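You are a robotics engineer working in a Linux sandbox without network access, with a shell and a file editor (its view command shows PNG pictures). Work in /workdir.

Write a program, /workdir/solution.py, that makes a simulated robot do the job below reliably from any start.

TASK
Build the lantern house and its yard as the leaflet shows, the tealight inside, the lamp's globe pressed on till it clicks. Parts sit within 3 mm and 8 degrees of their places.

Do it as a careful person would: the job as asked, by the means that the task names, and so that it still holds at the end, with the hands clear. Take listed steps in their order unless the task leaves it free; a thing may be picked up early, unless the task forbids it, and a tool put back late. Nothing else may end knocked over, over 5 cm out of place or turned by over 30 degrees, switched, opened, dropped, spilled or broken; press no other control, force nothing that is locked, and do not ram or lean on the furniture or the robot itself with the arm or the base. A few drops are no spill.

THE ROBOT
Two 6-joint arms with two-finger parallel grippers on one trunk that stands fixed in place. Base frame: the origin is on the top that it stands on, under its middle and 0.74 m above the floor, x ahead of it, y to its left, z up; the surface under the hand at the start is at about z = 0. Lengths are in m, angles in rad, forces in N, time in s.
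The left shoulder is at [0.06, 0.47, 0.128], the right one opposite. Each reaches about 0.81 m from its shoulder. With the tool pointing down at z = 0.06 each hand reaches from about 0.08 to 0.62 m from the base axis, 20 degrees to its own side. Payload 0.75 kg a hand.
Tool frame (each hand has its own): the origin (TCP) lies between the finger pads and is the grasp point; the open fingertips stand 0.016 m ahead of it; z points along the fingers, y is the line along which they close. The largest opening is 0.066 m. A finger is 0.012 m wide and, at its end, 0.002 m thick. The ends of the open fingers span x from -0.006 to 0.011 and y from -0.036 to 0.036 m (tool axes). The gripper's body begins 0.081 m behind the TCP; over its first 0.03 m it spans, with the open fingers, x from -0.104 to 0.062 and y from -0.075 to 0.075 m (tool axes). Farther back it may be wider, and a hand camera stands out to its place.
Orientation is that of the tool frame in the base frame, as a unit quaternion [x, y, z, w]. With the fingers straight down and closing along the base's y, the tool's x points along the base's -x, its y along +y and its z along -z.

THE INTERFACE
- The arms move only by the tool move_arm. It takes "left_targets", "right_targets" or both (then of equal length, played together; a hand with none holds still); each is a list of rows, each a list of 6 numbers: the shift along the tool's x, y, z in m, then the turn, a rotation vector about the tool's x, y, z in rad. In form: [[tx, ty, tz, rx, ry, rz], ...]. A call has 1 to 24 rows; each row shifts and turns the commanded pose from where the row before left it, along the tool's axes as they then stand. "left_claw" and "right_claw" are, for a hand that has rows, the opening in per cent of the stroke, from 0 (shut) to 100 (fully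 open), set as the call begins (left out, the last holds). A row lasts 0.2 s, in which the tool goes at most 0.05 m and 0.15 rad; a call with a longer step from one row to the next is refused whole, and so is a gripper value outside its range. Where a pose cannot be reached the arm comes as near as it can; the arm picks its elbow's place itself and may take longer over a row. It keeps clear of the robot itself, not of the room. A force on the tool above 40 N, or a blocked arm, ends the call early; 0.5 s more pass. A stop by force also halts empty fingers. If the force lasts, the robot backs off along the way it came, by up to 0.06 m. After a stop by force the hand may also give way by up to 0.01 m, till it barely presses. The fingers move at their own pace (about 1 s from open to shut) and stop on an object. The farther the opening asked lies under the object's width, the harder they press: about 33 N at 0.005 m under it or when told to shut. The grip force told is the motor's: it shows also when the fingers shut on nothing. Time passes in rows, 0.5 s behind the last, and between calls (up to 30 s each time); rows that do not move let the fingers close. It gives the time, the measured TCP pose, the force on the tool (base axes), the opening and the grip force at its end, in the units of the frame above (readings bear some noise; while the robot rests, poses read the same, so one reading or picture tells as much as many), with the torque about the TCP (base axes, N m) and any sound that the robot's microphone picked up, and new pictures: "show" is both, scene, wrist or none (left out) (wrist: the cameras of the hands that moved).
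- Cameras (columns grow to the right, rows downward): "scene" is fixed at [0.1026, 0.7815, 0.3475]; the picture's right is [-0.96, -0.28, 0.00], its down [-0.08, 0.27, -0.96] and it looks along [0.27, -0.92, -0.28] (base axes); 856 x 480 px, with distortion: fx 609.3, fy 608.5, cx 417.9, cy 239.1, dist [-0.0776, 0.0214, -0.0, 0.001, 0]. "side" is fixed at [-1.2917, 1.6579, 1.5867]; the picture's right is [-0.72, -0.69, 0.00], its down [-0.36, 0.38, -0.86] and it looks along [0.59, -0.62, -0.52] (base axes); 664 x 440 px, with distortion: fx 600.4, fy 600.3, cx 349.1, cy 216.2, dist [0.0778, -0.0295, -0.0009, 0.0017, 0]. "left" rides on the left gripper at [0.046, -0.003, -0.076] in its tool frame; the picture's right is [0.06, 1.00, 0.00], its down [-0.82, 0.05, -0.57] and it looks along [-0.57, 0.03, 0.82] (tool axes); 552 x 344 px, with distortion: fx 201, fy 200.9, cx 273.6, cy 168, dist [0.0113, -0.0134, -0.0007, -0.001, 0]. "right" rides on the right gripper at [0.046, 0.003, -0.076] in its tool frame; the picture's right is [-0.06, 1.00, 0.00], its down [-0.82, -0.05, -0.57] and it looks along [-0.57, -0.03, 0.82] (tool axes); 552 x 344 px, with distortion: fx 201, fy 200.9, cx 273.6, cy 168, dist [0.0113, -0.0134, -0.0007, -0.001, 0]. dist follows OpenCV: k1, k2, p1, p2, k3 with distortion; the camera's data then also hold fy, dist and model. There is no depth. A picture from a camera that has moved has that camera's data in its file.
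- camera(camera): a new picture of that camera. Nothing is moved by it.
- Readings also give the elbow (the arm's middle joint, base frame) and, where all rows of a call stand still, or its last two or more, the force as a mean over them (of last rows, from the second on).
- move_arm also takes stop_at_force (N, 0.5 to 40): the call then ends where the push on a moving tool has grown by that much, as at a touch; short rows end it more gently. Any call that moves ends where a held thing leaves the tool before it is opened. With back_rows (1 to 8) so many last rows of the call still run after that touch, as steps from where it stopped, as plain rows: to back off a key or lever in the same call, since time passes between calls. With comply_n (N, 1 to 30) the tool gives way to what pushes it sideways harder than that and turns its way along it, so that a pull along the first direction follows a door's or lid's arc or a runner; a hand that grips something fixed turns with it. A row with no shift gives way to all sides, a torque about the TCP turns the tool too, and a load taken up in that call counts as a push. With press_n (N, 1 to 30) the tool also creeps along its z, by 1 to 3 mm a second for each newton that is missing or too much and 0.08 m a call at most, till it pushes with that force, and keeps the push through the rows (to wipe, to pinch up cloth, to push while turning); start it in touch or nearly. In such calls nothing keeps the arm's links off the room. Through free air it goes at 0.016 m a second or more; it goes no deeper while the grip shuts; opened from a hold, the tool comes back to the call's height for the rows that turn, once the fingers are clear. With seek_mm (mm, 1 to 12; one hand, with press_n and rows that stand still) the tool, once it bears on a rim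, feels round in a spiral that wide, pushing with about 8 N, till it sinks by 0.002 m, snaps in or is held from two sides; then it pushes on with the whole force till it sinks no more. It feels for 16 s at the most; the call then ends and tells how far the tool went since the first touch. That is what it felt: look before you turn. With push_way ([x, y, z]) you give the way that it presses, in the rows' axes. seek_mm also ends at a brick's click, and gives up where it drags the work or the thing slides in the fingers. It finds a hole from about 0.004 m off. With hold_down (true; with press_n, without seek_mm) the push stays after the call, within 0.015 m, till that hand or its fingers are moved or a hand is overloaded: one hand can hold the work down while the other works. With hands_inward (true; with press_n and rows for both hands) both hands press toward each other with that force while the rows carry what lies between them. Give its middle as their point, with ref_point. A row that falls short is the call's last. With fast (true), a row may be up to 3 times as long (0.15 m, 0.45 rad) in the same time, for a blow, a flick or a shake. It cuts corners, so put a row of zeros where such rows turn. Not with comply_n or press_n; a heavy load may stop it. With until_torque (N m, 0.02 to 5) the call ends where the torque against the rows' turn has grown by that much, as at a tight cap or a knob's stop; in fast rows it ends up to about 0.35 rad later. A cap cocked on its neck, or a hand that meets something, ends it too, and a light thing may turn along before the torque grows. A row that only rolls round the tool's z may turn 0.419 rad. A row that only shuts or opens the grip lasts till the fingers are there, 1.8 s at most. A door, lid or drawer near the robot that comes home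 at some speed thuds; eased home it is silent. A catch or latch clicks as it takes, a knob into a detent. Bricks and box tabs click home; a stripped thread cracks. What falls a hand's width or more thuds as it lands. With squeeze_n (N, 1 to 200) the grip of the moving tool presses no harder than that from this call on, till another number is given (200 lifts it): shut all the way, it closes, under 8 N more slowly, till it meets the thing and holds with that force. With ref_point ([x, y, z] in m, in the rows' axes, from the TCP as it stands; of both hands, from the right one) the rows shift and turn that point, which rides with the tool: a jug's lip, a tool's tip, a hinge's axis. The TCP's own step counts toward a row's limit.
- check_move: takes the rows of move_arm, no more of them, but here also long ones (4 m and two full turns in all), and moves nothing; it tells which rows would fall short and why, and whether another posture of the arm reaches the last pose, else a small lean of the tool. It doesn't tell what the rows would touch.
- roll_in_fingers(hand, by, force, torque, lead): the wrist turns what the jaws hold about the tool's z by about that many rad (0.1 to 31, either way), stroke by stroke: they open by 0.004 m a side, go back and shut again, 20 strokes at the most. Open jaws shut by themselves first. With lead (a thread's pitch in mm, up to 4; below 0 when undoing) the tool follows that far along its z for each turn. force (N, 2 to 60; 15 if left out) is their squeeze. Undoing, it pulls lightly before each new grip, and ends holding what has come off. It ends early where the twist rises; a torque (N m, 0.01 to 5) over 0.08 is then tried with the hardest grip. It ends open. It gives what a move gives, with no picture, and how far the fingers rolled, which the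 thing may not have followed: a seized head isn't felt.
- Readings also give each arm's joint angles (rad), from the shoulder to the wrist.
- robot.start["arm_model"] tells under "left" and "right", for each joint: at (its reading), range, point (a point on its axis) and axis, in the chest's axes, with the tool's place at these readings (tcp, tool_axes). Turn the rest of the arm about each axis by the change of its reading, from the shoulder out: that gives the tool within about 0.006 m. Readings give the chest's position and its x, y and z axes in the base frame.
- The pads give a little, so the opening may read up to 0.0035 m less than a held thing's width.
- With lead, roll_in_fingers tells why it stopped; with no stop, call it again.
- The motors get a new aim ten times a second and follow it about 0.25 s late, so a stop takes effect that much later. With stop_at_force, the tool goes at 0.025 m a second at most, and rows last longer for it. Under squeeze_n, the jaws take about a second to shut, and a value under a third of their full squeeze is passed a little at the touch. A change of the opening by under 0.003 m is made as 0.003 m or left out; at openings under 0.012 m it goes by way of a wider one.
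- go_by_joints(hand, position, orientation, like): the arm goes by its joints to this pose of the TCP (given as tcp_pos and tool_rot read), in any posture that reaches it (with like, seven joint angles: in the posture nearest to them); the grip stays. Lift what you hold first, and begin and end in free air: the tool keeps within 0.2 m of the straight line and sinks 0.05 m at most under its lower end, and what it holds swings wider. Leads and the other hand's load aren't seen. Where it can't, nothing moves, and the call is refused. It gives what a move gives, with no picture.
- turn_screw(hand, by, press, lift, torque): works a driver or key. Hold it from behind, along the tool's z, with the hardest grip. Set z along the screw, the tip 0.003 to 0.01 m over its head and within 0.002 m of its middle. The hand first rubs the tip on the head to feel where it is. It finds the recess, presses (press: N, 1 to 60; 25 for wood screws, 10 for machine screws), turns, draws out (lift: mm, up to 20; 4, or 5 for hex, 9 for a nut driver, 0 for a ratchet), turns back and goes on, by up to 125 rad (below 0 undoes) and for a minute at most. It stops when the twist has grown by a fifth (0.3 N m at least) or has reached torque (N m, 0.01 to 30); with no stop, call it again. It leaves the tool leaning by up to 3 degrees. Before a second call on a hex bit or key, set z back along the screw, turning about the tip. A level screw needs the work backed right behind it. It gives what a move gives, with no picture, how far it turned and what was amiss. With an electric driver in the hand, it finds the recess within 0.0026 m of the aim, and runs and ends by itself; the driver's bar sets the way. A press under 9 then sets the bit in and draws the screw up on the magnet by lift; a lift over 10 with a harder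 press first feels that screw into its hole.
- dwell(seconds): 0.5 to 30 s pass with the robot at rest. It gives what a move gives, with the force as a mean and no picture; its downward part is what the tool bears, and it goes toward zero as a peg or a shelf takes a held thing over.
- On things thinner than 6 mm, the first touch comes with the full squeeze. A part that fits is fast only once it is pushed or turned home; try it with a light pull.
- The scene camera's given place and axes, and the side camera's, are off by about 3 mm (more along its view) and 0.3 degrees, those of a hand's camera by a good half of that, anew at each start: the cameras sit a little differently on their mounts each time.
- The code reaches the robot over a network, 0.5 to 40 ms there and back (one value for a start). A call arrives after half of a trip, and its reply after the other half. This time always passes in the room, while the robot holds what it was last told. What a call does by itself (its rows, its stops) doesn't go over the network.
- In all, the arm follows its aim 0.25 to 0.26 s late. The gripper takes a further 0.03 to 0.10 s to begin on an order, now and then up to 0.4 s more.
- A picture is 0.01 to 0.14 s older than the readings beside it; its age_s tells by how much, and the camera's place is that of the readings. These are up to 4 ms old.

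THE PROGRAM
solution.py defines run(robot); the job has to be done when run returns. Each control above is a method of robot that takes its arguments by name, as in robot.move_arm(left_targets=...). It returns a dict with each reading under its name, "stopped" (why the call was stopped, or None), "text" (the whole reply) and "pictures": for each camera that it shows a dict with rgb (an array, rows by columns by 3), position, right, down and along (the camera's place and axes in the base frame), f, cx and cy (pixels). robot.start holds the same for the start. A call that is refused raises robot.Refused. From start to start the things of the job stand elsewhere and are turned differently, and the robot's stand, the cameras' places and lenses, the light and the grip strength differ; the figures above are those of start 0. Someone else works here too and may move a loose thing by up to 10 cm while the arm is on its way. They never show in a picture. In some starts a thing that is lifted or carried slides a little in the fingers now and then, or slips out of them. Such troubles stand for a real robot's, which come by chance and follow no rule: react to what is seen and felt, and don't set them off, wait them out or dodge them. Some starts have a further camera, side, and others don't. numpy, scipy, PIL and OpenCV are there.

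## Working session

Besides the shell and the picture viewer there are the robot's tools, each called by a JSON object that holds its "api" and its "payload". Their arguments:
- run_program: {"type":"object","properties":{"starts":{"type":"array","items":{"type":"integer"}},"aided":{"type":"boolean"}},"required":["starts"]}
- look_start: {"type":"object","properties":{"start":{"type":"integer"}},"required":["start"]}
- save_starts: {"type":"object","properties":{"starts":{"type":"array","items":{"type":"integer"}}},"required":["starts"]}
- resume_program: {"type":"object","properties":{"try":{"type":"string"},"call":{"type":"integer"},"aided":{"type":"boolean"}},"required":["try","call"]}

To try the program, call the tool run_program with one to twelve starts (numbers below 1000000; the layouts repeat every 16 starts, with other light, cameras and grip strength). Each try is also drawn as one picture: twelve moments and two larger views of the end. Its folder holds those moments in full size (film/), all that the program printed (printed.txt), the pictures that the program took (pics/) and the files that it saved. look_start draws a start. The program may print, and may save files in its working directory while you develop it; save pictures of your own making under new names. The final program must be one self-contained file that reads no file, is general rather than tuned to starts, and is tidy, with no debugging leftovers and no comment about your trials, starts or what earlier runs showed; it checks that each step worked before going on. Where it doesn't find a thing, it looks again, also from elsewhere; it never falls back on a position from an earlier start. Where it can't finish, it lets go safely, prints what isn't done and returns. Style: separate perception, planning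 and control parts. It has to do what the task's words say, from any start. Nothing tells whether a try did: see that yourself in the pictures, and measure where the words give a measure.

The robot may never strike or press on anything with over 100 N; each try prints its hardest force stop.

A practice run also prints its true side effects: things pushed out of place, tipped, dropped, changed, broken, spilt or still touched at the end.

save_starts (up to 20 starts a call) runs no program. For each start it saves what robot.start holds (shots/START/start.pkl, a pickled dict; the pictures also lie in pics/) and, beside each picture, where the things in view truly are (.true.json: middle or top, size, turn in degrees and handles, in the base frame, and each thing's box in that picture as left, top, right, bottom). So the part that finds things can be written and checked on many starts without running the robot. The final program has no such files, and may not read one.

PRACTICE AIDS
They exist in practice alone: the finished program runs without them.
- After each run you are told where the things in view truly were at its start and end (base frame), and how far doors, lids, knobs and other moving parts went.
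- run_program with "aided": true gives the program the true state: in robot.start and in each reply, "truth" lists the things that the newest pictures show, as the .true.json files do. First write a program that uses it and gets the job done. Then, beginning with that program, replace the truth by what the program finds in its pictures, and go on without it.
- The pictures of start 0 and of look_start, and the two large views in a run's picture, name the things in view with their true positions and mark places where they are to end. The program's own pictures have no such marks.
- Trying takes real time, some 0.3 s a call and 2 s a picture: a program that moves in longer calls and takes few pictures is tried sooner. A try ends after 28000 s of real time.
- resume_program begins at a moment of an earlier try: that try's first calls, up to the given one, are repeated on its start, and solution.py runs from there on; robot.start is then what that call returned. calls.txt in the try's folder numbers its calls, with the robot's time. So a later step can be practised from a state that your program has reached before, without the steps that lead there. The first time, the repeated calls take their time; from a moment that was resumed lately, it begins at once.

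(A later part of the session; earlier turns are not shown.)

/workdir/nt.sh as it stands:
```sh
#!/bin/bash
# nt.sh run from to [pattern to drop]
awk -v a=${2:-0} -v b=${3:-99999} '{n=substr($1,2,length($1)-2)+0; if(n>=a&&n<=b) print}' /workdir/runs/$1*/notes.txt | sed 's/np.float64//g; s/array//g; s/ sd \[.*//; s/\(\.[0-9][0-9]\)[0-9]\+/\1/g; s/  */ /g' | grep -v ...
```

{"api": "run_program", "payload": {"starts": [72,75,64,74,70,81,18,7,85,89,92,93]}}

```text
start 72: the program ran to its end; ended at 446 s after 172 calls; force stops 0; side effects: none; picture: runs/031_start72/film.png
truly, at the start (base frame, m): battery tealight middle [0.225, -0.197, 0.027], turned 50.0 degrees; door wall middle [0.264, 0.286, 0.041], turned -90.0 degrees; two window wall middle [0.332, 0.286, 0.041], turned -90.0 degrees; short wall middle [0.4, 0.286, 0.041], turned -90.0 degrees; short wall middle [0.468, 0.286, 0.041], turned -90.0 degrees; picket fence middle [0.264, 0.176, 0.031], turned -90.0 degrees; picket fence middle [0.332, 0.176, 0.031], turned -90.0 degrees; picket fence middle [0.4, 0.176, 0.031], turned -90.0 degrees; tabbed fir half middle [0.335, -0.249, 0.052], turned -90.0 degrees; pointed fir half middle [0.334, -0.354, 0.049], turned -90.0 degrees; tabbed fir half middle [0.403, -0.249, 0.052], turned -90.0 degrees; pointed fir half middle [0.402, -0.354, 0.049], turned -90.0 degrees; tabbed fir half middle [0.471, -0.249, 0.052], turned -90.0 degrees; pointed fir half middle [0.47, -0.354, 0.049], turned -90.0 degrees; lamp post middle [0.254, -0.294, 0.052], turned -90.0 degrees; snowy roof middle [0.25, 0.042, 0.042], turned 47.0 degrees
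truly, at the end (base frame, m): battery tealight middle [0.455, -0.034, 0.043], turned -155.0 degrees; door wall middle [0.264, 0.286, 0.041], turned -90.0 degrees; two window wall middle [0.332, 0.286, 0.041], turned -90.0 degrees; short wall middle [0.4, 0.286, 0.041], turned -90.0 degrees; short wall middle [0.468, 0.286, 0.041], turned -90.0 degrees; picket fence middle [0.264, 0.176, 0.031], turned -90.0 degrees; picket fence middle [0.332, 0.176, 0.031], turned -90.0 degrees; picket fence middle [0.4, 0.176, 0.031], turned -90.0 degrees; tabbed fir half middle [0.335, -0.249, 0.052], turned -90.0 degrees; pointed fir half middle [0.334, -0.354, 0.049], turned -90.0 degrees; tabbed fir half middle [0.403, -0.249, 0.052], turned -90.0 degrees; pointed fir half middle [0.402, -0.354, 0.049], turned -90.0 degrees; tabbed fir half middle [0.471, -0.249, 0.052], turned -90.0 degrees; pointed fir half middle [0.47, -0.354, 0.049], turned -90.0 degrees; lamp post middle [0.364, -0.066, 0.056], turned 61.0 degrees; snowy roof middle [0.25, 0.042, 0.042], turned 47.0 degrees
[np.True_, np.True_, True]

start 75: the program ran to its end; ended at 325 s after 133 calls; force stops 0; side effects: none; picture: runs/031_start75/film.png
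truly, at the start (base frame, m): battery tealight middle [0.139, -0.189, 0.024], turned -63.0 degrees; door wall middle [0.214, 0.336, 0.041], turned -90.0 degrees; two window wall middle [0.282, 0.336, 0.041], turned -90.0 degrees; short wall middle [0.35, 0.336, 0.041], turned -90.0 degrees; short wall middle [0.418, 0.336, 0.041], turned -90.0 degrees; picket fence middle [0.214, 0.226, 0.031], turned -90.0 degrees; picket fence middle [0.282, 0.226, 0.031], turned -90.0 degrees; picket fence middle [0.35, 0.226, 0.031], turned -90.0 degrees; tabbed fir half middle [0.284, -0.199, 0.052], turned -90.0 degrees; pointed fir half middle [0.284, -0.304, 0.049], turned -90.0 degrees; tabbed fir half middle [0.352, -0.199, 0.052], turned -90.0 degrees; pointed fir half middle [0.352, -0.304, 0.049], turned -90.0 degrees; tabbed fir half middle [0.42, -0.199, 0.052], turned -90.0 degrees; pointed fir half middle [0.42, -0.304, 0.049], turned -90.0 degrees; lamp post middle [0.204, -0.244, 0.052], turned -90.0 degrees; snowy roof middle [0.197, 0.022, 0.042], turned 93.0 degrees
truly, at the end (base frame, m): battery tealight middle [0.405, 0.017, 0.043], turned -158.0 degrees; door wall middle [0.214, 0.336, 0.041], turned -90.0 degrees; two window wall middle [0.282, 0.336, 0.041], turned -90.0 degrees; short wall middle [0.35, 0.336, 0.041], turned -90.0 degrees; short wall middle [0.418, 0.336, 0.041], turned -90.0 degrees; picket fence middle [0.214, 0.226, 0.031], turned -90.0 degrees; picket fence middle [0.282, 0.226, 0.031], turned -90.0 degrees; picket fence middle [0.35, 0.226, 0.031], turned -90.0 degrees; tabbed fir half middle [0.284, -0.199, 0.052], turned -90.0 degrees; pointed fir half middle [0.284, -0.304, 0.049], turned -90.0 degrees; tabbed fir half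 middle [0.352, -0.199, 0.052], turned -90.0 degrees; pointed fir half middle [0.352, -0.304, 0.049], turned -90.0 degrees; tabbed fir half middle [0.42, -0.199, 0.052], turned -90.0 degrees; pointed fir half middle [0.42, -0.304, 0.049], turned -90.0 degrees; lamp post middle [0.314, -0.016, 0.056], turned 45.0 degrees; snowy roof middle [0.197, 0.022, 0.042], turned 93.0 degrees
[np.True_, np.True_, True]

start 64: the program ran to its end; ended at 358 s after 137 calls; force stops 0; side effects: none; picture: runs/031_start64/film.png
truly, at the start (base frame, m): battery tealight middle [0.277, -0.23, 0.027], turned -68.0 degrees; door wall middle [0.264, 0.286, 0.041], turned -90.0 degrees; two window wall middle [0.332, 0.286, 0.041], turned -90.0 degrees; short wall middle [0.4, 0.286, 0.041], turned -90.0 degrees; short wall middle [0.468, 0.286, 0.041], turned -90.0 degrees; picket fence middle [0.264, 0.176, 0.031], turned -90.0 degrees; picket fence middle [0.332, 0.176, 0.031], turned -90.0 degrees; picket fence middle [0.4, 0.176, 0.031], turned -90.0 degrees; tabbed fir half middle [0.334, -0.249, 0.052], turned -90.0 degrees; pointed fir half middle [0.334, -0.354, 0.049], turned -90.0 degrees; tabbed fir half middle [0.402, -0.249, 0.052], turned -90.0 degrees; pointed fir half middle [0.402, -0.354, 0.049], turned -90.0 degrees; tabbed fir half middle [0.47, -0.249, 0.052], turned -90.0 degrees; pointed fir half middle [0.47, -0.354, 0.049], turned -90.0 degrees; lamp post middle [0.254, -0.294, 0.052], turned -90.0 degrees; snowy roof middle [0.129, -0.15, 0.033], turned 173.0 degrees
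truly, at the end (base frame, m): battery tealight middle [0.453, -0.034, 0.043], turned -91.0 degrees; door wall middle [0.264, 0.286, 0.041], turned -90.0 degrees; two window wall middle [0.332, 0.286, 0.041], turned -90.0 degrees; short wall middle [0.4, 0.286, 0.041], turned -90.0 degrees; short wall middle [0.468, 0.286, 0.041], turned -90.0 degrees; picket fence middle [0.264, 0.176, 0.031], turned -90.0 degrees; picket fence middle [0.332, 0.176, 0.031], turned -90.0 degrees; picket fence middle [0.4, 0.176, 0.031], turned -90.0 degrees; tabbed fir half middle [0.334, -0.249, 0.052], turned -90.0 degrees; pointed fir half middle [0.334, -0.354, 0.049], turned -90.0 degrees; tabbed fir half middle [0.402, -0.249, 0.052], turned -90.0 degrees; pointed fir half middle [0.402, -0.354, 0.049], turned -90.0 degrees; tabbed fir half middle [0.47, -0.249, 0.052], turned -90.0 degrees; pointed fir half middle [0.47, -0.354, 0.049], turned -90.0 degrees; lamp post middle [0.364, -0.066, 0.056], turned 46.0 degrees; snowy roof middle [0.129, -0.15, 0.033], turned 173.0 degrees
[np.True_, np.True_, True]

start 74: the program ran to its end; ended at 336 s after 135 calls; force stops 0; side effects: none; picture: runs/031_start74/film.png
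truly, at the start (base frame, m): battery tealight middle [0.217, -0.206, 0.027], turned -117.0 degrees; door wall middle [0.264, 0.286, 0.041], turned -90.0 degrees; two window wall middle [0.332, 0.286, 0.041], turned -90.0 degrees; short wall middle [0.4, 0.286, 0.041], turned -90.0 degrees; short wall middle [0.468, 0.286, 0.041], turned -90.0 degrees; picket fence middle [0.264, 0.176, 0.031], turned -90.0 degrees; picket fence middle [0.332, 0.176, 0.031], turned -90.0 degrees; picket fence middle [0.4, 0.176, 0.031], turned -90.0 degrees; tabbed fir half middle [0.334, -0.249, 0.052], turned -90.0 degrees; pointed fir half middle [0.334, -0.354, 0.049], turned -90.0 degrees; tabbed fir half middle [0.402, -0.249, 0.052], turned -90.0 degrees; pointed fir half middle [0.402, -0.354, 0.049], turned -90.0 degrees; tabbed fir half middle [0.47, -0.249, 0.052], turned -90.0 degrees; pointed fir half middle [0.47, -0.354, 0.049], turned -90.0 degrees; lamp post middle [0.254, -0.294, 0.052], turned -90.0 degrees; snowy roof middle [0.192, 0.07, 0.041], turned -29.0 degrees
truly, at the end (base frame, m): battery tealight middle [0.454, -0.034, 0.043], turned 36.0 degrees; door wall middle [0.264, 0.286, 0.041], turned -90.0 degrees; two window wall middle [0.332, 0.286, 0.041], turned -90.0 degrees; short wall middle [0.4, 0.286, 0.041], turned -90.0 degrees; short wall middle [0.468, 0.286, 0.041], turned -90.0 degrees; picket fence middle [0.264, 0.176, 0.031], turned -90.0 degrees; picket fence middle [0.332, 0.176, 0.031], turned -90.0 degrees; picket fence middle [0.4, 0.176, 0.031], turned -90.0 degrees; tabbed fir half middle [0.334, -0.249, 0.052], turned -90.0 degrees; pointed fir half middle [0.334, -0.354, 0.049], turned -90.0 degrees; tabbed fir half middle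 [0.402, -0.249, 0.052], turned -90.0 degrees; pointed fir half middle [0.402, -0.354, 0.049], turned -90.0 degrees; tabbed fir half middle [0.47, -0.249, 0.052], turned -90.0 degrees; pointed fir half middle [0.47, -0.354, 0.049], turned -90.0 degrees; lamp post middle [0.364, -0.066, 0.056], turned 44.0 degrees; snowy roof middle [0.192, 0.07, 0.041], turned -29.0 degrees
[np.True_, np.True_, True]

start 70: the program ran to its end; ended at 364 s after 139 calls; force stops 0; side effects: none; picture: runs/031_start70/film.png
truly, at the start (base frame, m): battery tealight middle [0.211, -0.22, 0.027], turned -66.0 degrees; door wall middle [0.264, 0.286, 0.041], turned -90.0 degrees; two window wall middle [0.332, 0.286, 0.041], turned -90.0 degrees; short wall middle [0.4, 0.286, 0.041], turned -90.0 degrees; short wall middle [0.468, 0.286, 0.041], turned -90.0 degrees; picket fence middle [0.264, 0.176, 0.031], turned -90.0 degrees; picket fence middle [0.332, 0.176, 0.031], turned -90.0 degrees; picket fence middle [0.4, 0.176, 0.031], turned -90.0 degrees; tabbed fir half middle [0.334, -0.249, 0.052], turned -90.0 degrees; pointed fir half middle [0.334, -0.354, 0.049], turned -90.0 degrees; tabbed fir half middle [0.402, -0.249, 0.052], turned -90.0 degrees; pointed fir half middle [0.402, -0.354, 0.049], turned -90.0 degrees; tabbed fir half middle [0.47, -0.249, 0.052], turned -90.0 degrees; pointed fir half middle [0.47, -0.354, 0.049], turned -90.0 degrees; lamp post middle [0.254, -0.294, 0.052], turned -90.0 degrees; snowy roof middle [0.185, -0.018, 0.04], turned 169.0 degrees
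truly, at the end (base frame, m): battery tealight middle [0.454, -0.034, 0.043], turned -167.0 degrees; door wall middle [0.264, 0.286, 0.041], turned -90.0 degrees; two window wall middle [0.332, 0.286, 0.041], turned -90.0 degrees; short wall middle [0.4, 0.286, 0.041], turned -90.0 degrees; short wall middle [0.468, 0.286, 0.041], turned -90.0 degrees; picket fence middle [0.264, 0.176, 0.031], turned -90.0 degrees; picket fence middle [0.332, 0.176, 0.031], turned -90.0 degrees; picket fence middle [0.4, 0.176, 0.031], turned -90.0 degrees; tabbed fir half middle [0.334, -0.249, 0.052], turned -90.0 degrees; pointed fir half middle [0.334, -0.354, 0.049], turned -90.0 degrees; tabbed fir half middle [0.402, -0.249, 0.052], turned -90.0 degrees; pointed fir half middle [0.402, -0.354, 0.049], turned -90.0 degrees; tabbed fir half middle [0.47, -0.249, 0.052], turned -90.0 degrees; pointed fir half middle [0.47, -0.354, 0.049], turned -90.0 degrees; lamp post middle [0.364, -0.066, 0.056], turned 61.0 degrees; snowy roof middle [0.185, -0.018, 0.04], turned 169.0 degrees
[np.True_, np.True_, True]

start 81: the program ran to its end; ended at 363 s after 142 calls; force stops 0; side effects: none; picture: runs/031_start81/film.png
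truly, at the start (base frame, m): battery tealight middle [0.225, -0.2, 0.027], turned -103.0 degrees; door wall middle [0.264, 0.286, 0.041], turned -90.0 degrees; two window wall middle [0.332, 0.286, 0.041], turned -90.0 degrees; short wall middle [0.4, 0.286, 0.041], turned -90.0 degrees; short wall middle [0.468, 0.286, 0.041], turned -90.0 degrees; picket fence middle [0.264, 0.176, 0.031], turned -90.0 degrees; picket fence middle [0.332, 0.176, 0.031], turned -90.0 degrees; picket fence middle [0.4, 0.176, 0.031], turned -90.0 degrees; tabbed fir half middle [0.334, -0.249, 0.052], turned -90.0 degrees; pointed fir half middle [0.334, -0.354, 0.049], turned -90.0 degrees; tabbed fir half middle [0.402, -0.249, 0.052], turned -90.0 degrees; pointed fir half middle [0.402, -0.354, 0.049], turned -90.0 degrees; tabbed fir half middle [0.47, -0.249, 0.052], turned -90.0 degrees; pointed fir half middle [0.47, -0.354, 0.049], turned -90.0 degrees; lamp post middle [0.254, -0.294, 0.052], turned -90.0 degrees; snowy roof middle [0.175, 0.017, 0.039], turned 160.0 degrees
truly, at the end (base frame, m): battery tealight middle [0.454, -0.034, 0.043], turned 55.0 degrees; door wall middle [0.264, 0.286, 0.041], turned -90.0 degrees; two window wall middle [0.332, 0.286, 0.041], turned -90.0 degrees; short wall middle [0.4, 0.286, 0.041], turned -90.0 degrees; short wall middle [0.468, 0.286, 0.041], turned -90.0 degrees; picket fence middle [0.264, 0.176, 0.031], turned -90.0 degrees; picket fence middle [0.332, 0.176, 0.031], turned -90.0 degrees; picket fence middle [0.4, 0.176, 0.031], turned -90.0 degrees; tabbed fir half middle [0.334, -0.249, 0.052], turned -90.0 degrees; pointed fir half middle [0.334, -0.354, 0.049], turned -90.0 degrees; tabbed fir half middle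 [0.402, -0.249, 0.052], turned -90.0 degrees; pointed fir half middle [0.402, -0.354, 0.049], turned -90.0 degrees; tabbed fir half middle [0.47, -0.249, 0.052], turned -90.0 degrees; pointed fir half middle [0.47, -0.354, 0.049], turned -90.0 degrees; lamp post middle [0.364, -0.066, 0.056], turned 46.0 degrees; snowy roof middle [0.175, 0.017, 0.039], turned 160.0 degrees
[np.True_, np.True_, True]

start 18: the program ran to its end; ended at 373 s after 154 calls; force stops 0; side effects: none; picture: runs/031_start18/film.png
truly, at the start (base frame, m): battery tealight middle [0.12, -0.183, 0.018], turned 74.0 degrees; door wall middle [0.264, 0.286, 0.041], turned -90.0 degrees; two window wall middle [0.332, 0.286, 0.041], turned -90.0 degrees; short wall middle [0.4, 0.286, 0.041], turned -90.0 degrees; short wall middle [0.468, 0.286, 0.041], turned -90.0 degrees; picket fence middle [0.264, 0.176, 0.031], turned -90.0 degrees; picket fence middle [0.332, 0.176, 0.031], turned -90.0 degrees; picket fence middle [0.4, 0.176, 0.031], turned -90.0 degrees; tabbed fir half middle [0.335, -0.249, 0.052], turned -90.0 degrees; pointed fir half middle [0.334, -0.354, 0.049], turned -90.0 degrees; tabbed fir half middle [0.403, -0.249, 0.052], turned -90.0 degrees; pointed fir half middle [0.402, -0.354, 0.049], turned -90.0 degrees; tabbed fir half middle [0.471, -0.249, 0.052], turned -90.0 degrees; pointed fir half middle [0.47, -0.354, 0.049], turned -90.0 degrees; lamp post middle [0.254, -0.294, 0.052], turned -90.0 degrees; snowy roof middle [0.257, -0.028, 0.042], turned 70.0 degrees
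truly, at the end (base frame, m): battery tealight middle [0.453, -0.034, 0.043], turned -16.0 degrees; door wall middle [0.264, 0.286, 0.041], turned -90.0 degrees; two window wall middle [0.332, 0.286, 0.041], turned -90.0 degrees; short wall middle [0.4, 0.286, 0.041], turned -90.0 degrees; short wall middle [0.468, 0.286, 0.041], turned -90.0 degrees; picket fence middle [0.264, 0.176, 0.031], turned -90.0 degrees; picket fence middle [0.332, 0.176, 0.031], turned -90.0 degrees; picket fence middle [0.4, 0.176, 0.031], turned -90.0 degrees; tabbed fir half middle [0.335, -0.249, 0.052], turned -90.0 degrees; pointed fir half middle [0.334, -0.354, 0.049], turned -90.0 degrees; tabbed fir half middle [0.403, -0.249, 0.052], turned -90.0 degrees; pointed fir half middle [0.402, -0.354, 0.049], turned -90.0 degrees; tabbed fir half middle [0.471, -0.249, 0.052], turned -90.0 degrees; pointed fir half middle [0.47, -0.354, 0.049], turned -90.0 degrees; lamp post middle [0.364, -0.066, 0.056], turned 60.0 degrees; snowy roof middle [0.257, -0.028, 0.042], turned 70.0 degrees
Setback: the right arm was stopped: stopped in row 18 (right hand): the arm was blocked (arm near the robot's body); the commanded pose is now the measured one.
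Setback: the right arm was stopped: out of reach.
Setback: the right arm was stopped: out of reach.
Setback: the right arm was stopped: out of reach.
Setback: the right arm was stopped: out of reach.
Setback: the right arm was stopped: out of reach.
Setback: the right arm was stopped: out of reach.
[np.True_, np.True_, False]

start 7: the program ran to its end; ended at 363 s after 136 calls; force stops 0; side effects: none; picture: runs/031_start7/film.png
truly, at the start (base frame, m): battery tealight middle [0.276, -0.24, 0.027], turned -108.0 degrees; door wall middle [0.264, 0.286, 0.041], turned -90.0 degrees; two window wall middle [0.332, 0.286, 0.041], turned -90.0 degrees; short wall middle [0.4, 0.286, 0.041], turned -90.0 degrees; short wall middle [0.468, 0.286, 0.041], turned -90.0 degrees; picket fence middle [0.264, 0.176, 0.031], turned -90.0 degrees; picket fence middle [0.332, 0.176, 0.031], turned -90.0 degrees; picket fence middle [0.4, 0.176, 0.031], turned -90.0 degrees; tabbed fir half middle [0.335, -0.249, 0.052], turned -90.0 degrees; pointed fir half middle [0.334, -0.354, 0.049], turned -90.0 degrees; tabbed fir half middle [0.403, -0.249, 0.052], turned -90.0 degrees; pointed fir half middle [0.402, -0.354, 0.049], turned -90.0 degrees; tabbed fir half middle [0.471, -0.249, 0.052], turned -90.0 degrees; pointed fir half middle [0.47, -0.354, 0.049], turned -90.0 degrees; lamp post middle [0.254, -0.294, 0.052], turned -90.0 degrees; snowy roof middle [0.223, -0.017, 0.042], turned -86.0 degrees
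truly, at the end (base frame, m): battery tealight middle [0.455, -0.034, 0.043], turned -48.0 degrees; door wall middle [0.264, 0.286, 0.041], turned -90.0 degrees; two window wall middle [0.332, 0.286, 0.041], turned -90.0 degrees; short wall middle [0.4, 0.286, 0.041], turned -90.0 degrees; short wall middle [0.468, 0.286, 0.041], turned -90.0 degrees; picket fence middle [0.264, 0.176, 0.031], turned -90.0 degrees; picket fence middle [0.332, 0.176, 0.031], turned -90.0 degrees; picket fence middle [0.4, 0.176, 0.031], turned -90.0 degrees; tabbed fir half middle [0.335, -0.249, 0.052], turned -90.0 degrees; pointed fir half middle [0.334, -0.354, 0.049], turned -90.0 degrees; tabbed fir half middle [0.403, -0.249, 0.052], turned -90.0 degrees; pointed fir half middle [0.402, -0.354, 0.049], turned -90.0 degrees; tabbed fir half middle [0.471, -0.249, 0.052], turned -90.0 degrees; pointed fir half middle [0.47, -0.354, 0.049], turned -90.0 degrees; lamp post middle [0.364, -0.066, 0.056], turned 59.0 degrees; snowy roof middle [0.223, -0.017, 0.042], turned -86.0 degrees
[np.True_, np.True_, True]

start 85: the program ran to its end; ended at 365 s after 138 calls; force stops 0; side effects: none; picture: runs/031_start85/film.png
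truly, at the start (base frame, m): battery tealight middle [0.155, -0.2, 0.027], turned -162.0 degrees; door wall middle [0.214, 0.286, 0.041], turned -90.0 degrees; two window wall middle [0.282, 0.286, 0.041], turned -90.0 degrees; short wall middle [0.35, 0.286, 0.041], turned -90.0 degrees; short wall middle [0.418, 0.286, 0.041], turned -90.0 degrees; picket fence middle [0.214, 0.176, 0.031], turned -90.0 degrees; picket fence middle [0.282, 0.176, 0.031], turned -90.0 degrees; picket fence middle [0.35, 0.176, 0.031], turned -90.0 degrees; tabbed fir half middle [0.285, -0.249, 0.052], turned -90.0 degrees; pointed fir half middle [0.284, -0.354, 0.049], turned -90.0 degrees; tabbed fir half middle [0.353, -0.249, 0.052], turned -90.0 degrees; pointed fir half middle [0.352, -0.354, 0.049], turned -90.0 degrees; tabbed fir half middle [0.421, -0.249, 0.052], turned -90.0 degrees; pointed fir half middle [0.42, -0.354, 0.049], turned -90.0 degrees; lamp post middle [0.204, -0.294, 0.052], turned -90.0 degrees; snowy roof middle [0.15, 0.043, 0.042], turned 131.0 degrees
truly, at the end (base frame, m): battery tealight middle [0.404, -0.035, 0.043], turned 28.0 degrees; door wall middle [0.214, 0.286, 0.041], turned -90.0 degrees; two window wall middle [0.282, 0.286, 0.041], turned -90.0 degrees; short wall middle [0.35, 0.286, 0.041], turned -90.0 degrees; short wall middle [0.418, 0.286, 0.041], turned -90.0 degrees; picket fence middle [0.214, 0.176, 0.031], turned -90.0 degrees; picket fence middle [0.282, 0.176, 0.031], turned -90.0 degrees; picket fence middle [0.35, 0.176, 0.031], turned -90.0 degrees; tabbed fir half middle [0.285, -0.249, 0.052], turned -90.0 degrees; pointed fir half middle [0.284, -0.354, 0.049], turned -90.0 degrees; tabbed fir half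 middle [0.353, -0.249, 0.052], turned -90.0 degrees; pointed fir half middle [0.352, -0.354, 0.049], turned -90.0 degrees; tabbed fir half middle [0.421, -0.249, 0.052], turned -90.0 degrees; pointed fir half middle [0.42, -0.354, 0.049], turned -90.0 degrees; lamp post middle [0.314, -0.066, 0.056], turned 60.0 degrees; snowy roof middle [0.15, 0.043, 0.042], turned 131.0 degrees
[np.True_, np.True_, True]

start 89: the program ran to its end; ended at 381 s after 147 calls; force stops 0; side effects: none; picture: runs/031_start89/film.png
truly, at the start (base frame, m): battery tealight middle [0.268, -0.219, 0.027], turned -77.0 degrees; door wall middle [0.264, 0.286, 0.041], turned -90.0 degrees; two window wall middle [0.332, 0.286, 0.041], turned -90.0 degrees; short wall middle [0.4, 0.286, 0.041], turned -90.0 degrees; short wall middle [0.468, 0.286, 0.041], turned -90.0 degrees; picket fence middle [0.264, 0.176, 0.031], turned -90.0 degrees; picket fence middle [0.332, 0.176, 0.031], turned -90.0 degrees; picket fence middle [0.4, 0.176, 0.031], turned -90.0 degrees; tabbed fir half middle [0.335, -0.249, 0.052], turned -90.0 degrees; pointed fir half middle [0.334, -0.354, 0.049], turned -90.0 degrees; tabbed fir half middle [0.403, -0.249, 0.052], turned -90.0 degrees; pointed fir half middle [0.402, -0.354, 0.049], turned -90.0 degrees; tabbed fir half middle [0.471, -0.249, 0.052], turned -90.0 degrees; pointed fir half middle [0.47, -0.354, 0.049], turned -90.0 degrees; lamp post middle [0.254, -0.294, 0.052], turned -90.0 degrees; snowy roof middle [0.241, 0.016, 0.042], turned -17.0 degrees
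truly, at the end (base frame, m): battery tealight middle [0.454, -0.033, 0.043], turned 87.0 degrees; door wall middle [0.264, 0.286, 0.041], turned -90.0 degrees; two window wall middle [0.332, 0.286, 0.041], turned -90.0 degrees; short wall middle [0.4, 0.286, 0.041], turned -90.0 degrees; short wall middle [0.468, 0.286, 0.041], turned -90.0 degrees; picket fence middle [0.264, 0.176, 0.031], turned -90.0 degrees; picket fence middle [0.332, 0.176, 0.031], turned -90.0 degrees; picket fence middle [0.4, 0.176, 0.031], turned -90.0 degrees; tabbed fir half middle [0.335, -0.249, 0.052], turned -90.0 degrees; pointed fir half middle [0.334, -0.354, 0.049], turned -90.0 degrees; tabbed fir half middle [0.403, -0.249, 0.052], turned -90.0 degrees; pointed fir half middle [0.402, -0.354, 0.049], turned -90.0 degrees; tabbed fir half middle [0.471, -0.249, 0.052], turned -90.0 degrees; pointed fir half middle [0.47, -0.354, 0.049], turned -90.0 degrees; lamp post middle [0.364, -0.066, 0.056], turned 61.0 degrees; snowy roof middle [0.241, 0.016, 0.042], turned -17.0 degrees
[np.True_, np.True_, True]

start 92: the program ran to its end; ended at 340 s after 130 calls; force stops 0; side effects: none; picture: runs/031_start92/film.png
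truly, at the start (base frame, m): battery tealight middle [0.28, -0.177, 0.027], turned -26.0 degrees; door wall middle [0.264, 0.286, 0.041], turned -90.0 degrees; two window wall middle [0.332, 0.286, 0.041], turned -90.0 degrees; short wall middle [0.4, 0.286, 0.041], turned -90.0 degrees; short wall middle [0.468, 0.286, 0.041], turned -90.0 degrees; picket fence middle [0.264, 0.176, 0.031], turned -90.0 degrees; picket fence middle [0.332, 0.176, 0.031], turned -90.0 degrees; picket fence middle [0.4, 0.176, 0.031], turned -90.0 degrees; tabbed fir half middle [0.334, -0.249, 0.052], turned -90.0 degrees; pointed fir half middle [0.334, -0.354, 0.049], turned -90.0 degrees; tabbed fir half middle [0.402, -0.249, 0.052], turned -90.0 degrees; pointed fir half middle [0.402, -0.354, 0.049], turned -90.0 degrees; tabbed fir half middle [0.47, -0.249, 0.052], turned -90.0 degrees; pointed fir half middle [0.47, -0.354, 0.049], turned -90.0 degrees; lamp post middle [0.254, -0.294, 0.052], turned -90.0 degrees; snowy roof middle [0.166, -0.108, 0.038], turned 179.0 degrees
truly, at the end (base frame, m): battery tealight middle [0.454, -0.034, 0.043], turned 138.0 degrees; door wall middle [0.264, 0.286, 0.041], turned -90.0 degrees; two window wall middle [0.332, 0.286, 0.041], turned -90.0 degrees; short wall middle [0.4, 0.286, 0.041], turned -90.0 degrees; short wall middle [0.468, 0.286, 0.041], turned -90.0 degrees; picket fence middle [0.264, 0.176, 0.031], turned -90.0 degrees; picket fence middle [0.332, 0.176, 0.031], turned -90.0 degrees; picket fence middle [0.4, 0.176, 0.031], turned -90.0 degrees; tabbed fir half middle [0.334, -0.249, 0.052], turned -90.0 degrees; pointed fir half middle [0.334, -0.354, 0.049], turned -90.0 degrees; tabbed fir half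 middle [0.402, -0.249, 0.052], turned -90.0 degrees; pointed fir half middle [0.402, -0.354, 0.049], turned -90.0 degrees; tabbed fir half middle [0.47, -0.249, 0.052], turned -90.0 degrees; pointed fir half middle [0.47, -0.354, 0.049], turned -90.0 degrees; lamp post middle [0.364, -0.066, 0.056], turned 46.0 degrees; snowy roof middle [0.166, -0.108, 0.038], turned 179.0 degrees
[np.True_, np.True_, True]

start 93: the program ran to its end; ended at 371 s after 153 calls; force stops 0; side effects: none; picture: runs/031_start93/film.png
truly, at the start (base frame, m): battery tealight middle [0.27, -0.189, 0.027], turned 152.0 degrees; door wall middle [0.264, 0.286, 0.041], turned -90.0 degrees; two window wall middle [0.332, 0.286, 0.041], turned -90.0 degrees; short wall middle [0.4, 0.286, 0.041], turned -90.0 degrees; short wall middle [0.468, 0.286, 0.041], turned -90.0 degrees; picket fence middle [0.264, 0.176, 0.031], turned -90.0 degrees; picket fence middle [0.332, 0.176, 0.031], turned -90.0 degrees; picket fence middle [0.4, 0.176, 0.031], turned -90.0 degrees; tabbed fir half middle [0.334, -0.249, 0.052], turned -90.0 degrees; pointed fir half middle [0.334, -0.354, 0.049], turned -90.0 degrees; tabbed fir half middle [0.402, -0.249, 0.052], turned -90.0 degrees; pointed fir half middle [0.402, -0.354, 0.049], turned -90.0 degrees; tabbed fir half middle [0.47, -0.249, 0.052], turned -90.0 degrees; pointed fir half middle [0.47, -0.354, 0.049], turned -90.0 degrees; lamp post middle [0.254, -0.294, 0.052], turned -90.0 degrees; snowy roof middle [0.175, -0.065, 0.039], turned -137.0 degrees
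truly, at the end (base frame, m): battery tealight middle [0.454, -0.033, 0.043], turned -49.0 degrees; door wall middle [0.264, 0.286, 0.041], turned -90.0 degrees; two window wall middle [0.332, 0.286, 0.041], turned -90.0 degrees; short wall middle [0.4, 0.286, 0.041], turned -90.0 degrees; short wall middle [0.468, 0.286, 0.041], turned -90.0 degrees; picket fence middle [0.264, 0.176, 0.031], turned -90.0 degrees; picket fence middle [0.332, 0.176, 0.031], turned -90.0 degrees; picket fence middle [0.4, 0.176, 0.031], turned -90.0 degrees; tabbed fir half middle [0.334, -0.249, 0.052], turned -90.0 degrees; pointed fir half middle [0.334, -0.354, 0.049], turned -90.0 degrees; tabbed fir half middle [0.402, -0.249, 0.052], turned -90.0 degrees; pointed fir half middle [0.402, -0.354, 0.049], turned -90.0 degrees; tabbed fir half middle [0.47, -0.249, 0.052], turned -90.0 degrees; pointed fir half middle [0.47, -0.354, 0.049], turned -90.0 degrees; lamp post middle [0.364, -0.066, 0.056], turned 45.0 degrees; snowy roof middle [0.175, -0.065, 0.039], turned -137.0 degrees
[np.True_, np.True_, True]
```

```bash
cd /workdir; for d in runs/031*; do echo "$d $(grep -h 'find globe (' $d/notes.txt | head -1 | sed 's/np.float64//g; s/array//g; s/\(\.[0-9][0-9]\)[0-9]\+/\1/g; s/  */ /g' | cut -d'(' -f4- | cut -c1-70) $(grep -h 'RESULT' $d/notes.txt | sed 's/.*\[\(.*\)\]/\1/' | tr '\n' '|')"; done | cut -c6- | tr -s ' '; ./nt.sh 031_start18 80 999 'view|miss|fit |darkness|=====|TROUBLE' | cut -c1-170| head -40
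```

```text
031_start18 [-231.48, -408.19, 9.13]), ([-0.28, -0.85, 0.44])) 0.53 0.7 0.93|0.21 0.08 0.21|
031_start64 [-143.02, -378.83, 18.47]), ([ 0.02, -0.01, 1. ])) 0.46 0.43 0.36|0.34 0.66 0.21|0.23 1.49 0.05|0.12 0.26 0.07|
031_start7 [-173.13, -361.75, 18.68]), ([0.01, 0. , 1. ])) 0.23 0.68 0.18|0.04 0.16 0.08|0.1 1.31 0.41|0.29 0.09 0.42|
031_start70 [-183.3 , -424.91, 9.09]), ([ 0.59, -0.62, 0.52])) 0.32 0.16 0.52|0.25 0.22 0.12|0.53 1.4 0.05|0.37 0.42 0.09|
031_start72 [-250.06, -314.5 , 8.78]), ([-0.44, -0.37, -0.82])) 0.49 0.29 0.15|0.21 0.11 0.2 |0.36 1.5 0.11|0.38 0.38 0.09|
031_start74 [-281.03, -273.72, 8.99]), ([-0.85, -0.08, 0.52])) 0.39 0.05 0.28|0.09 0.01 0.22|0.65 1.47 0.12|0.28 0.32 0.13|
031_start75 [-295.11, -372.46, 9.73]), ([-0., -0., 1.])) 0.43 0.12 0.51|0.14 0.1 0.1 |0.54 1.52 0.75|0.29 0.2 0.81|
031_start81 [-196.87, -315.61, 18.6 ]), ([-0., -0., 1.])) 0.47 0.08 0.71|0.22 0.03 0.15|0.73 1.39 0.49|0.29 0.22 0.57|
031_start85 [-139.07, -317.11, 18.44]), ([ 0.01, -0.01, 1. ])) 0.23 0.09 0.7 |0.3 0.04 0.12|0.32 1.49 0.14|0.25 0.23 0.17|
031_start89 [-199.21, -423.34, 9.39]), ([0., 0., 1.])) 0.57 0.77 0.41|0.24 0.04 0.17|0.25 1.43 0.06|0.07 0.19 0.1 |
031_start92 [-191.01, -296.97, 18.5 ]), ([0. , 0.01, 1. ])) 0.46 0.24 0.25|0.13 0.03 0.24|0.48 1.62 0.08|0.11 0.23 0.13|
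031_start93 [-170.94, -376.76, 18.65]), ([-0.01, 0. , 1. ])) 0.33 0.92 0.36|0.09 0.29 0.13|0.45 1.41 0.06|0.15 0.05 0.07|
[84] find globe ((1.19), 0.76, 100, ([-231.48, -408.19, 9.13]), ([-0.28, -0.85, 0.44]))
[84] plan globe right 15.04 direct 15.04 [0. 0. 0.] [-0.48 -0.84 -0.26]
[85] stopped in row 18 (right hand): the arm was blocked (arm near the robot's body); the commanded pose is now the measured one
[88] home left [-1.9, 0.45, 5.38, 0.16, 0.57, 0.05]
[90] home left [-0.11, 0.72, -0.28, 0.22, -0.06, -0.03]
[92] home right [-3.02, 1.18, 0.58, 0.28, 0.09, -0.41]
[94] home right [0.14, 0.58, 0.48, -0.03, 0.11, 0.0]
[94] plan globe right 17.94 direct 17.94 [0. 0. 0.] [-0.48 -0.84 -0.26]
[95] right hand out of reach, approached as far as the arm can: row 12 (row 12: the arm would meet the robot's body; short by 0.00 m and 0.01 rad)
[98] home left [0.18, -1.52, 0.58, -0.16, 0.18, 0.25]
[100] home left [0.67, 0.86, -0.83, -0.01, -0.1, 0.11]
[102] home right [1.73, 3.01, -1.33, 0.57, -0.07, -0.34]
[104] home right [0.47, -0.46, 0.17, 0.26, -0.05, 0.07]
[104] plan globe right 20.94 direct 20.94 [0. 0. 0.] [-0.48 -0.84 -0.26]
[105] right hand out of reach, approached as far as the arm can: row 12 (row 12: the arm would meet the robot's body; short by 0.00 m and 0.01 rad)
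[108] home left [-0.52, 0.06, 0.58, -0.12, 0.15, -0.24]
[110] home left [-0.31, 0.18, 0.62, 0.19, -0.17, -0.03]
[112] home right [3.24, 1.42, -1.26, 0.54, -0.32, -0.22]
[114] home right [-0.7, -0.05, 1.25, -0.22, 0.3, -0.08]
[114] plan globe right 23.94 direct 23.94 [0. 0. 0.] [-0.48 -0.84 -0.26]
[115] right hand out of reach, approached as far as the arm can: row 12 (row 12: the arm would meet the robot's body; short by 0.01 m and 0.01 rad)
[118] home left [0.59, 0.06, -1.01, -0.16, -0.08, -0.09]
[120] home left [-0.45, 0.34, -0.18, 0.11, 0.33, 0.09]
[122] home right [1.56, 0.89, -3.17, 0.51, -0.46, 0.15]
[124] home right [-0.13, 0.13, 1.5, 0.36, 0.35, -0.16]
[124] plan globe right 26.94 direct 26.94 [0. 0. 0.] [-0.48 -0.84 -0.26]
[125] right hand out of reach, approached as far as the arm can: row 12 (row 12: the arm would meet the robot's body; short by 0.00 m and 0.01 rad)
[128] home left [0.26, 0.14, 0.97, -0.05, 0.15, 0.23]
[130] home left [-0.77, -0.44, -0.39, 0.23, -0.32, -0.26]
[132] home right [3.71, 0.54, -2.03, 0.35, -0.5, -0.19]
[134] home right [0.05, 0.31, 0.41, 0.14, -0.08, -0.02]
[134] plan globe right 29.94 direct 29.94 [0. 0. 0.] [-0.48 -0.84 -0.26]
[135] right hand out of reach, approached as far as the arm can: row 12 (row 12: the arm would meet the robot's body; short by 0.00 m and 0.01 rad)
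[138] home left [0.58, -0.4, 0.35, -0.22, 0.06, 0.03]
[140] home left [0.08, -0.11, -0.34, 0.14, -0.02, 0.2]
[142] home right [1.87, -0.94, -1.08, 0.5, -0.1, -0.07]
[144] home right [-0.13, 1.95, 0.47, 0.03, -0.01, 0.22]
[144] plan globe right 32.94 direct 32.94 [0. 0. 0.] [-0.48 -0.84 -0.26]
[145] right hand out of reach, approached as far as the arm can: row 12 (row 12: the arm would meet the robot's body; short by 0.00 m and 0.01 rad)
[148] home left [0.22, 0.23, -0.59, 0.09, -0.02, -0.16]
```

```bash
cd /workdir; ls; wc -l dev/p*.py; cat whole.py; cat dev/x_part.py; ls runs | tail -30
```

```text
dev
dev_old1
dev_old2
dev_old3
fallback1.py
nt.sh
pics
runs
shots
solution.py
start0
v
whole.py
   198 dev/p10_scout.py
   344 dev/p11_job.py
   264 dev/p1_geometry.py
   127 dev/p2_models.py
   247 dev/p3_vision.py
   156 dev/p4_kinematics.py
   276 dev/p5_world.py
   247 dev/p6_finding.py
   277 dev/p7_planning.py
   304 dev/p8_grips.py
   154 dev/p9_control.py
    17 dev/plot.py
  2611 total
import sys; sys.path.insert(0,'/workdir/dev')
from p11_job import *
import sys; sys.path.insert(0,'/workdir/dev')
from p11_job import *
def run(robot):
    b=Builder(Logged(robot)); b.persist(3,b.crew.home); b.persist(3,b.scout.survey)
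    P=[b.world.parts[i] for i in (0,14,15)]; b.work_through(P); print([b.done(p) for p in P])
025_start54
025_start56
025_start58
025_start59
025_start62
025_start63
026_start64
026_start67
026_start68
026_start70
026_start72
026_start74
026_start75
026_start78
027_start0
028_start0
029_start81
030_start75
031_start18
031_start64
031_start7
031_start70
031_start72
031_start74
031_start75
031_start81
031_start85
031_start89
031_start92
031_start93
```

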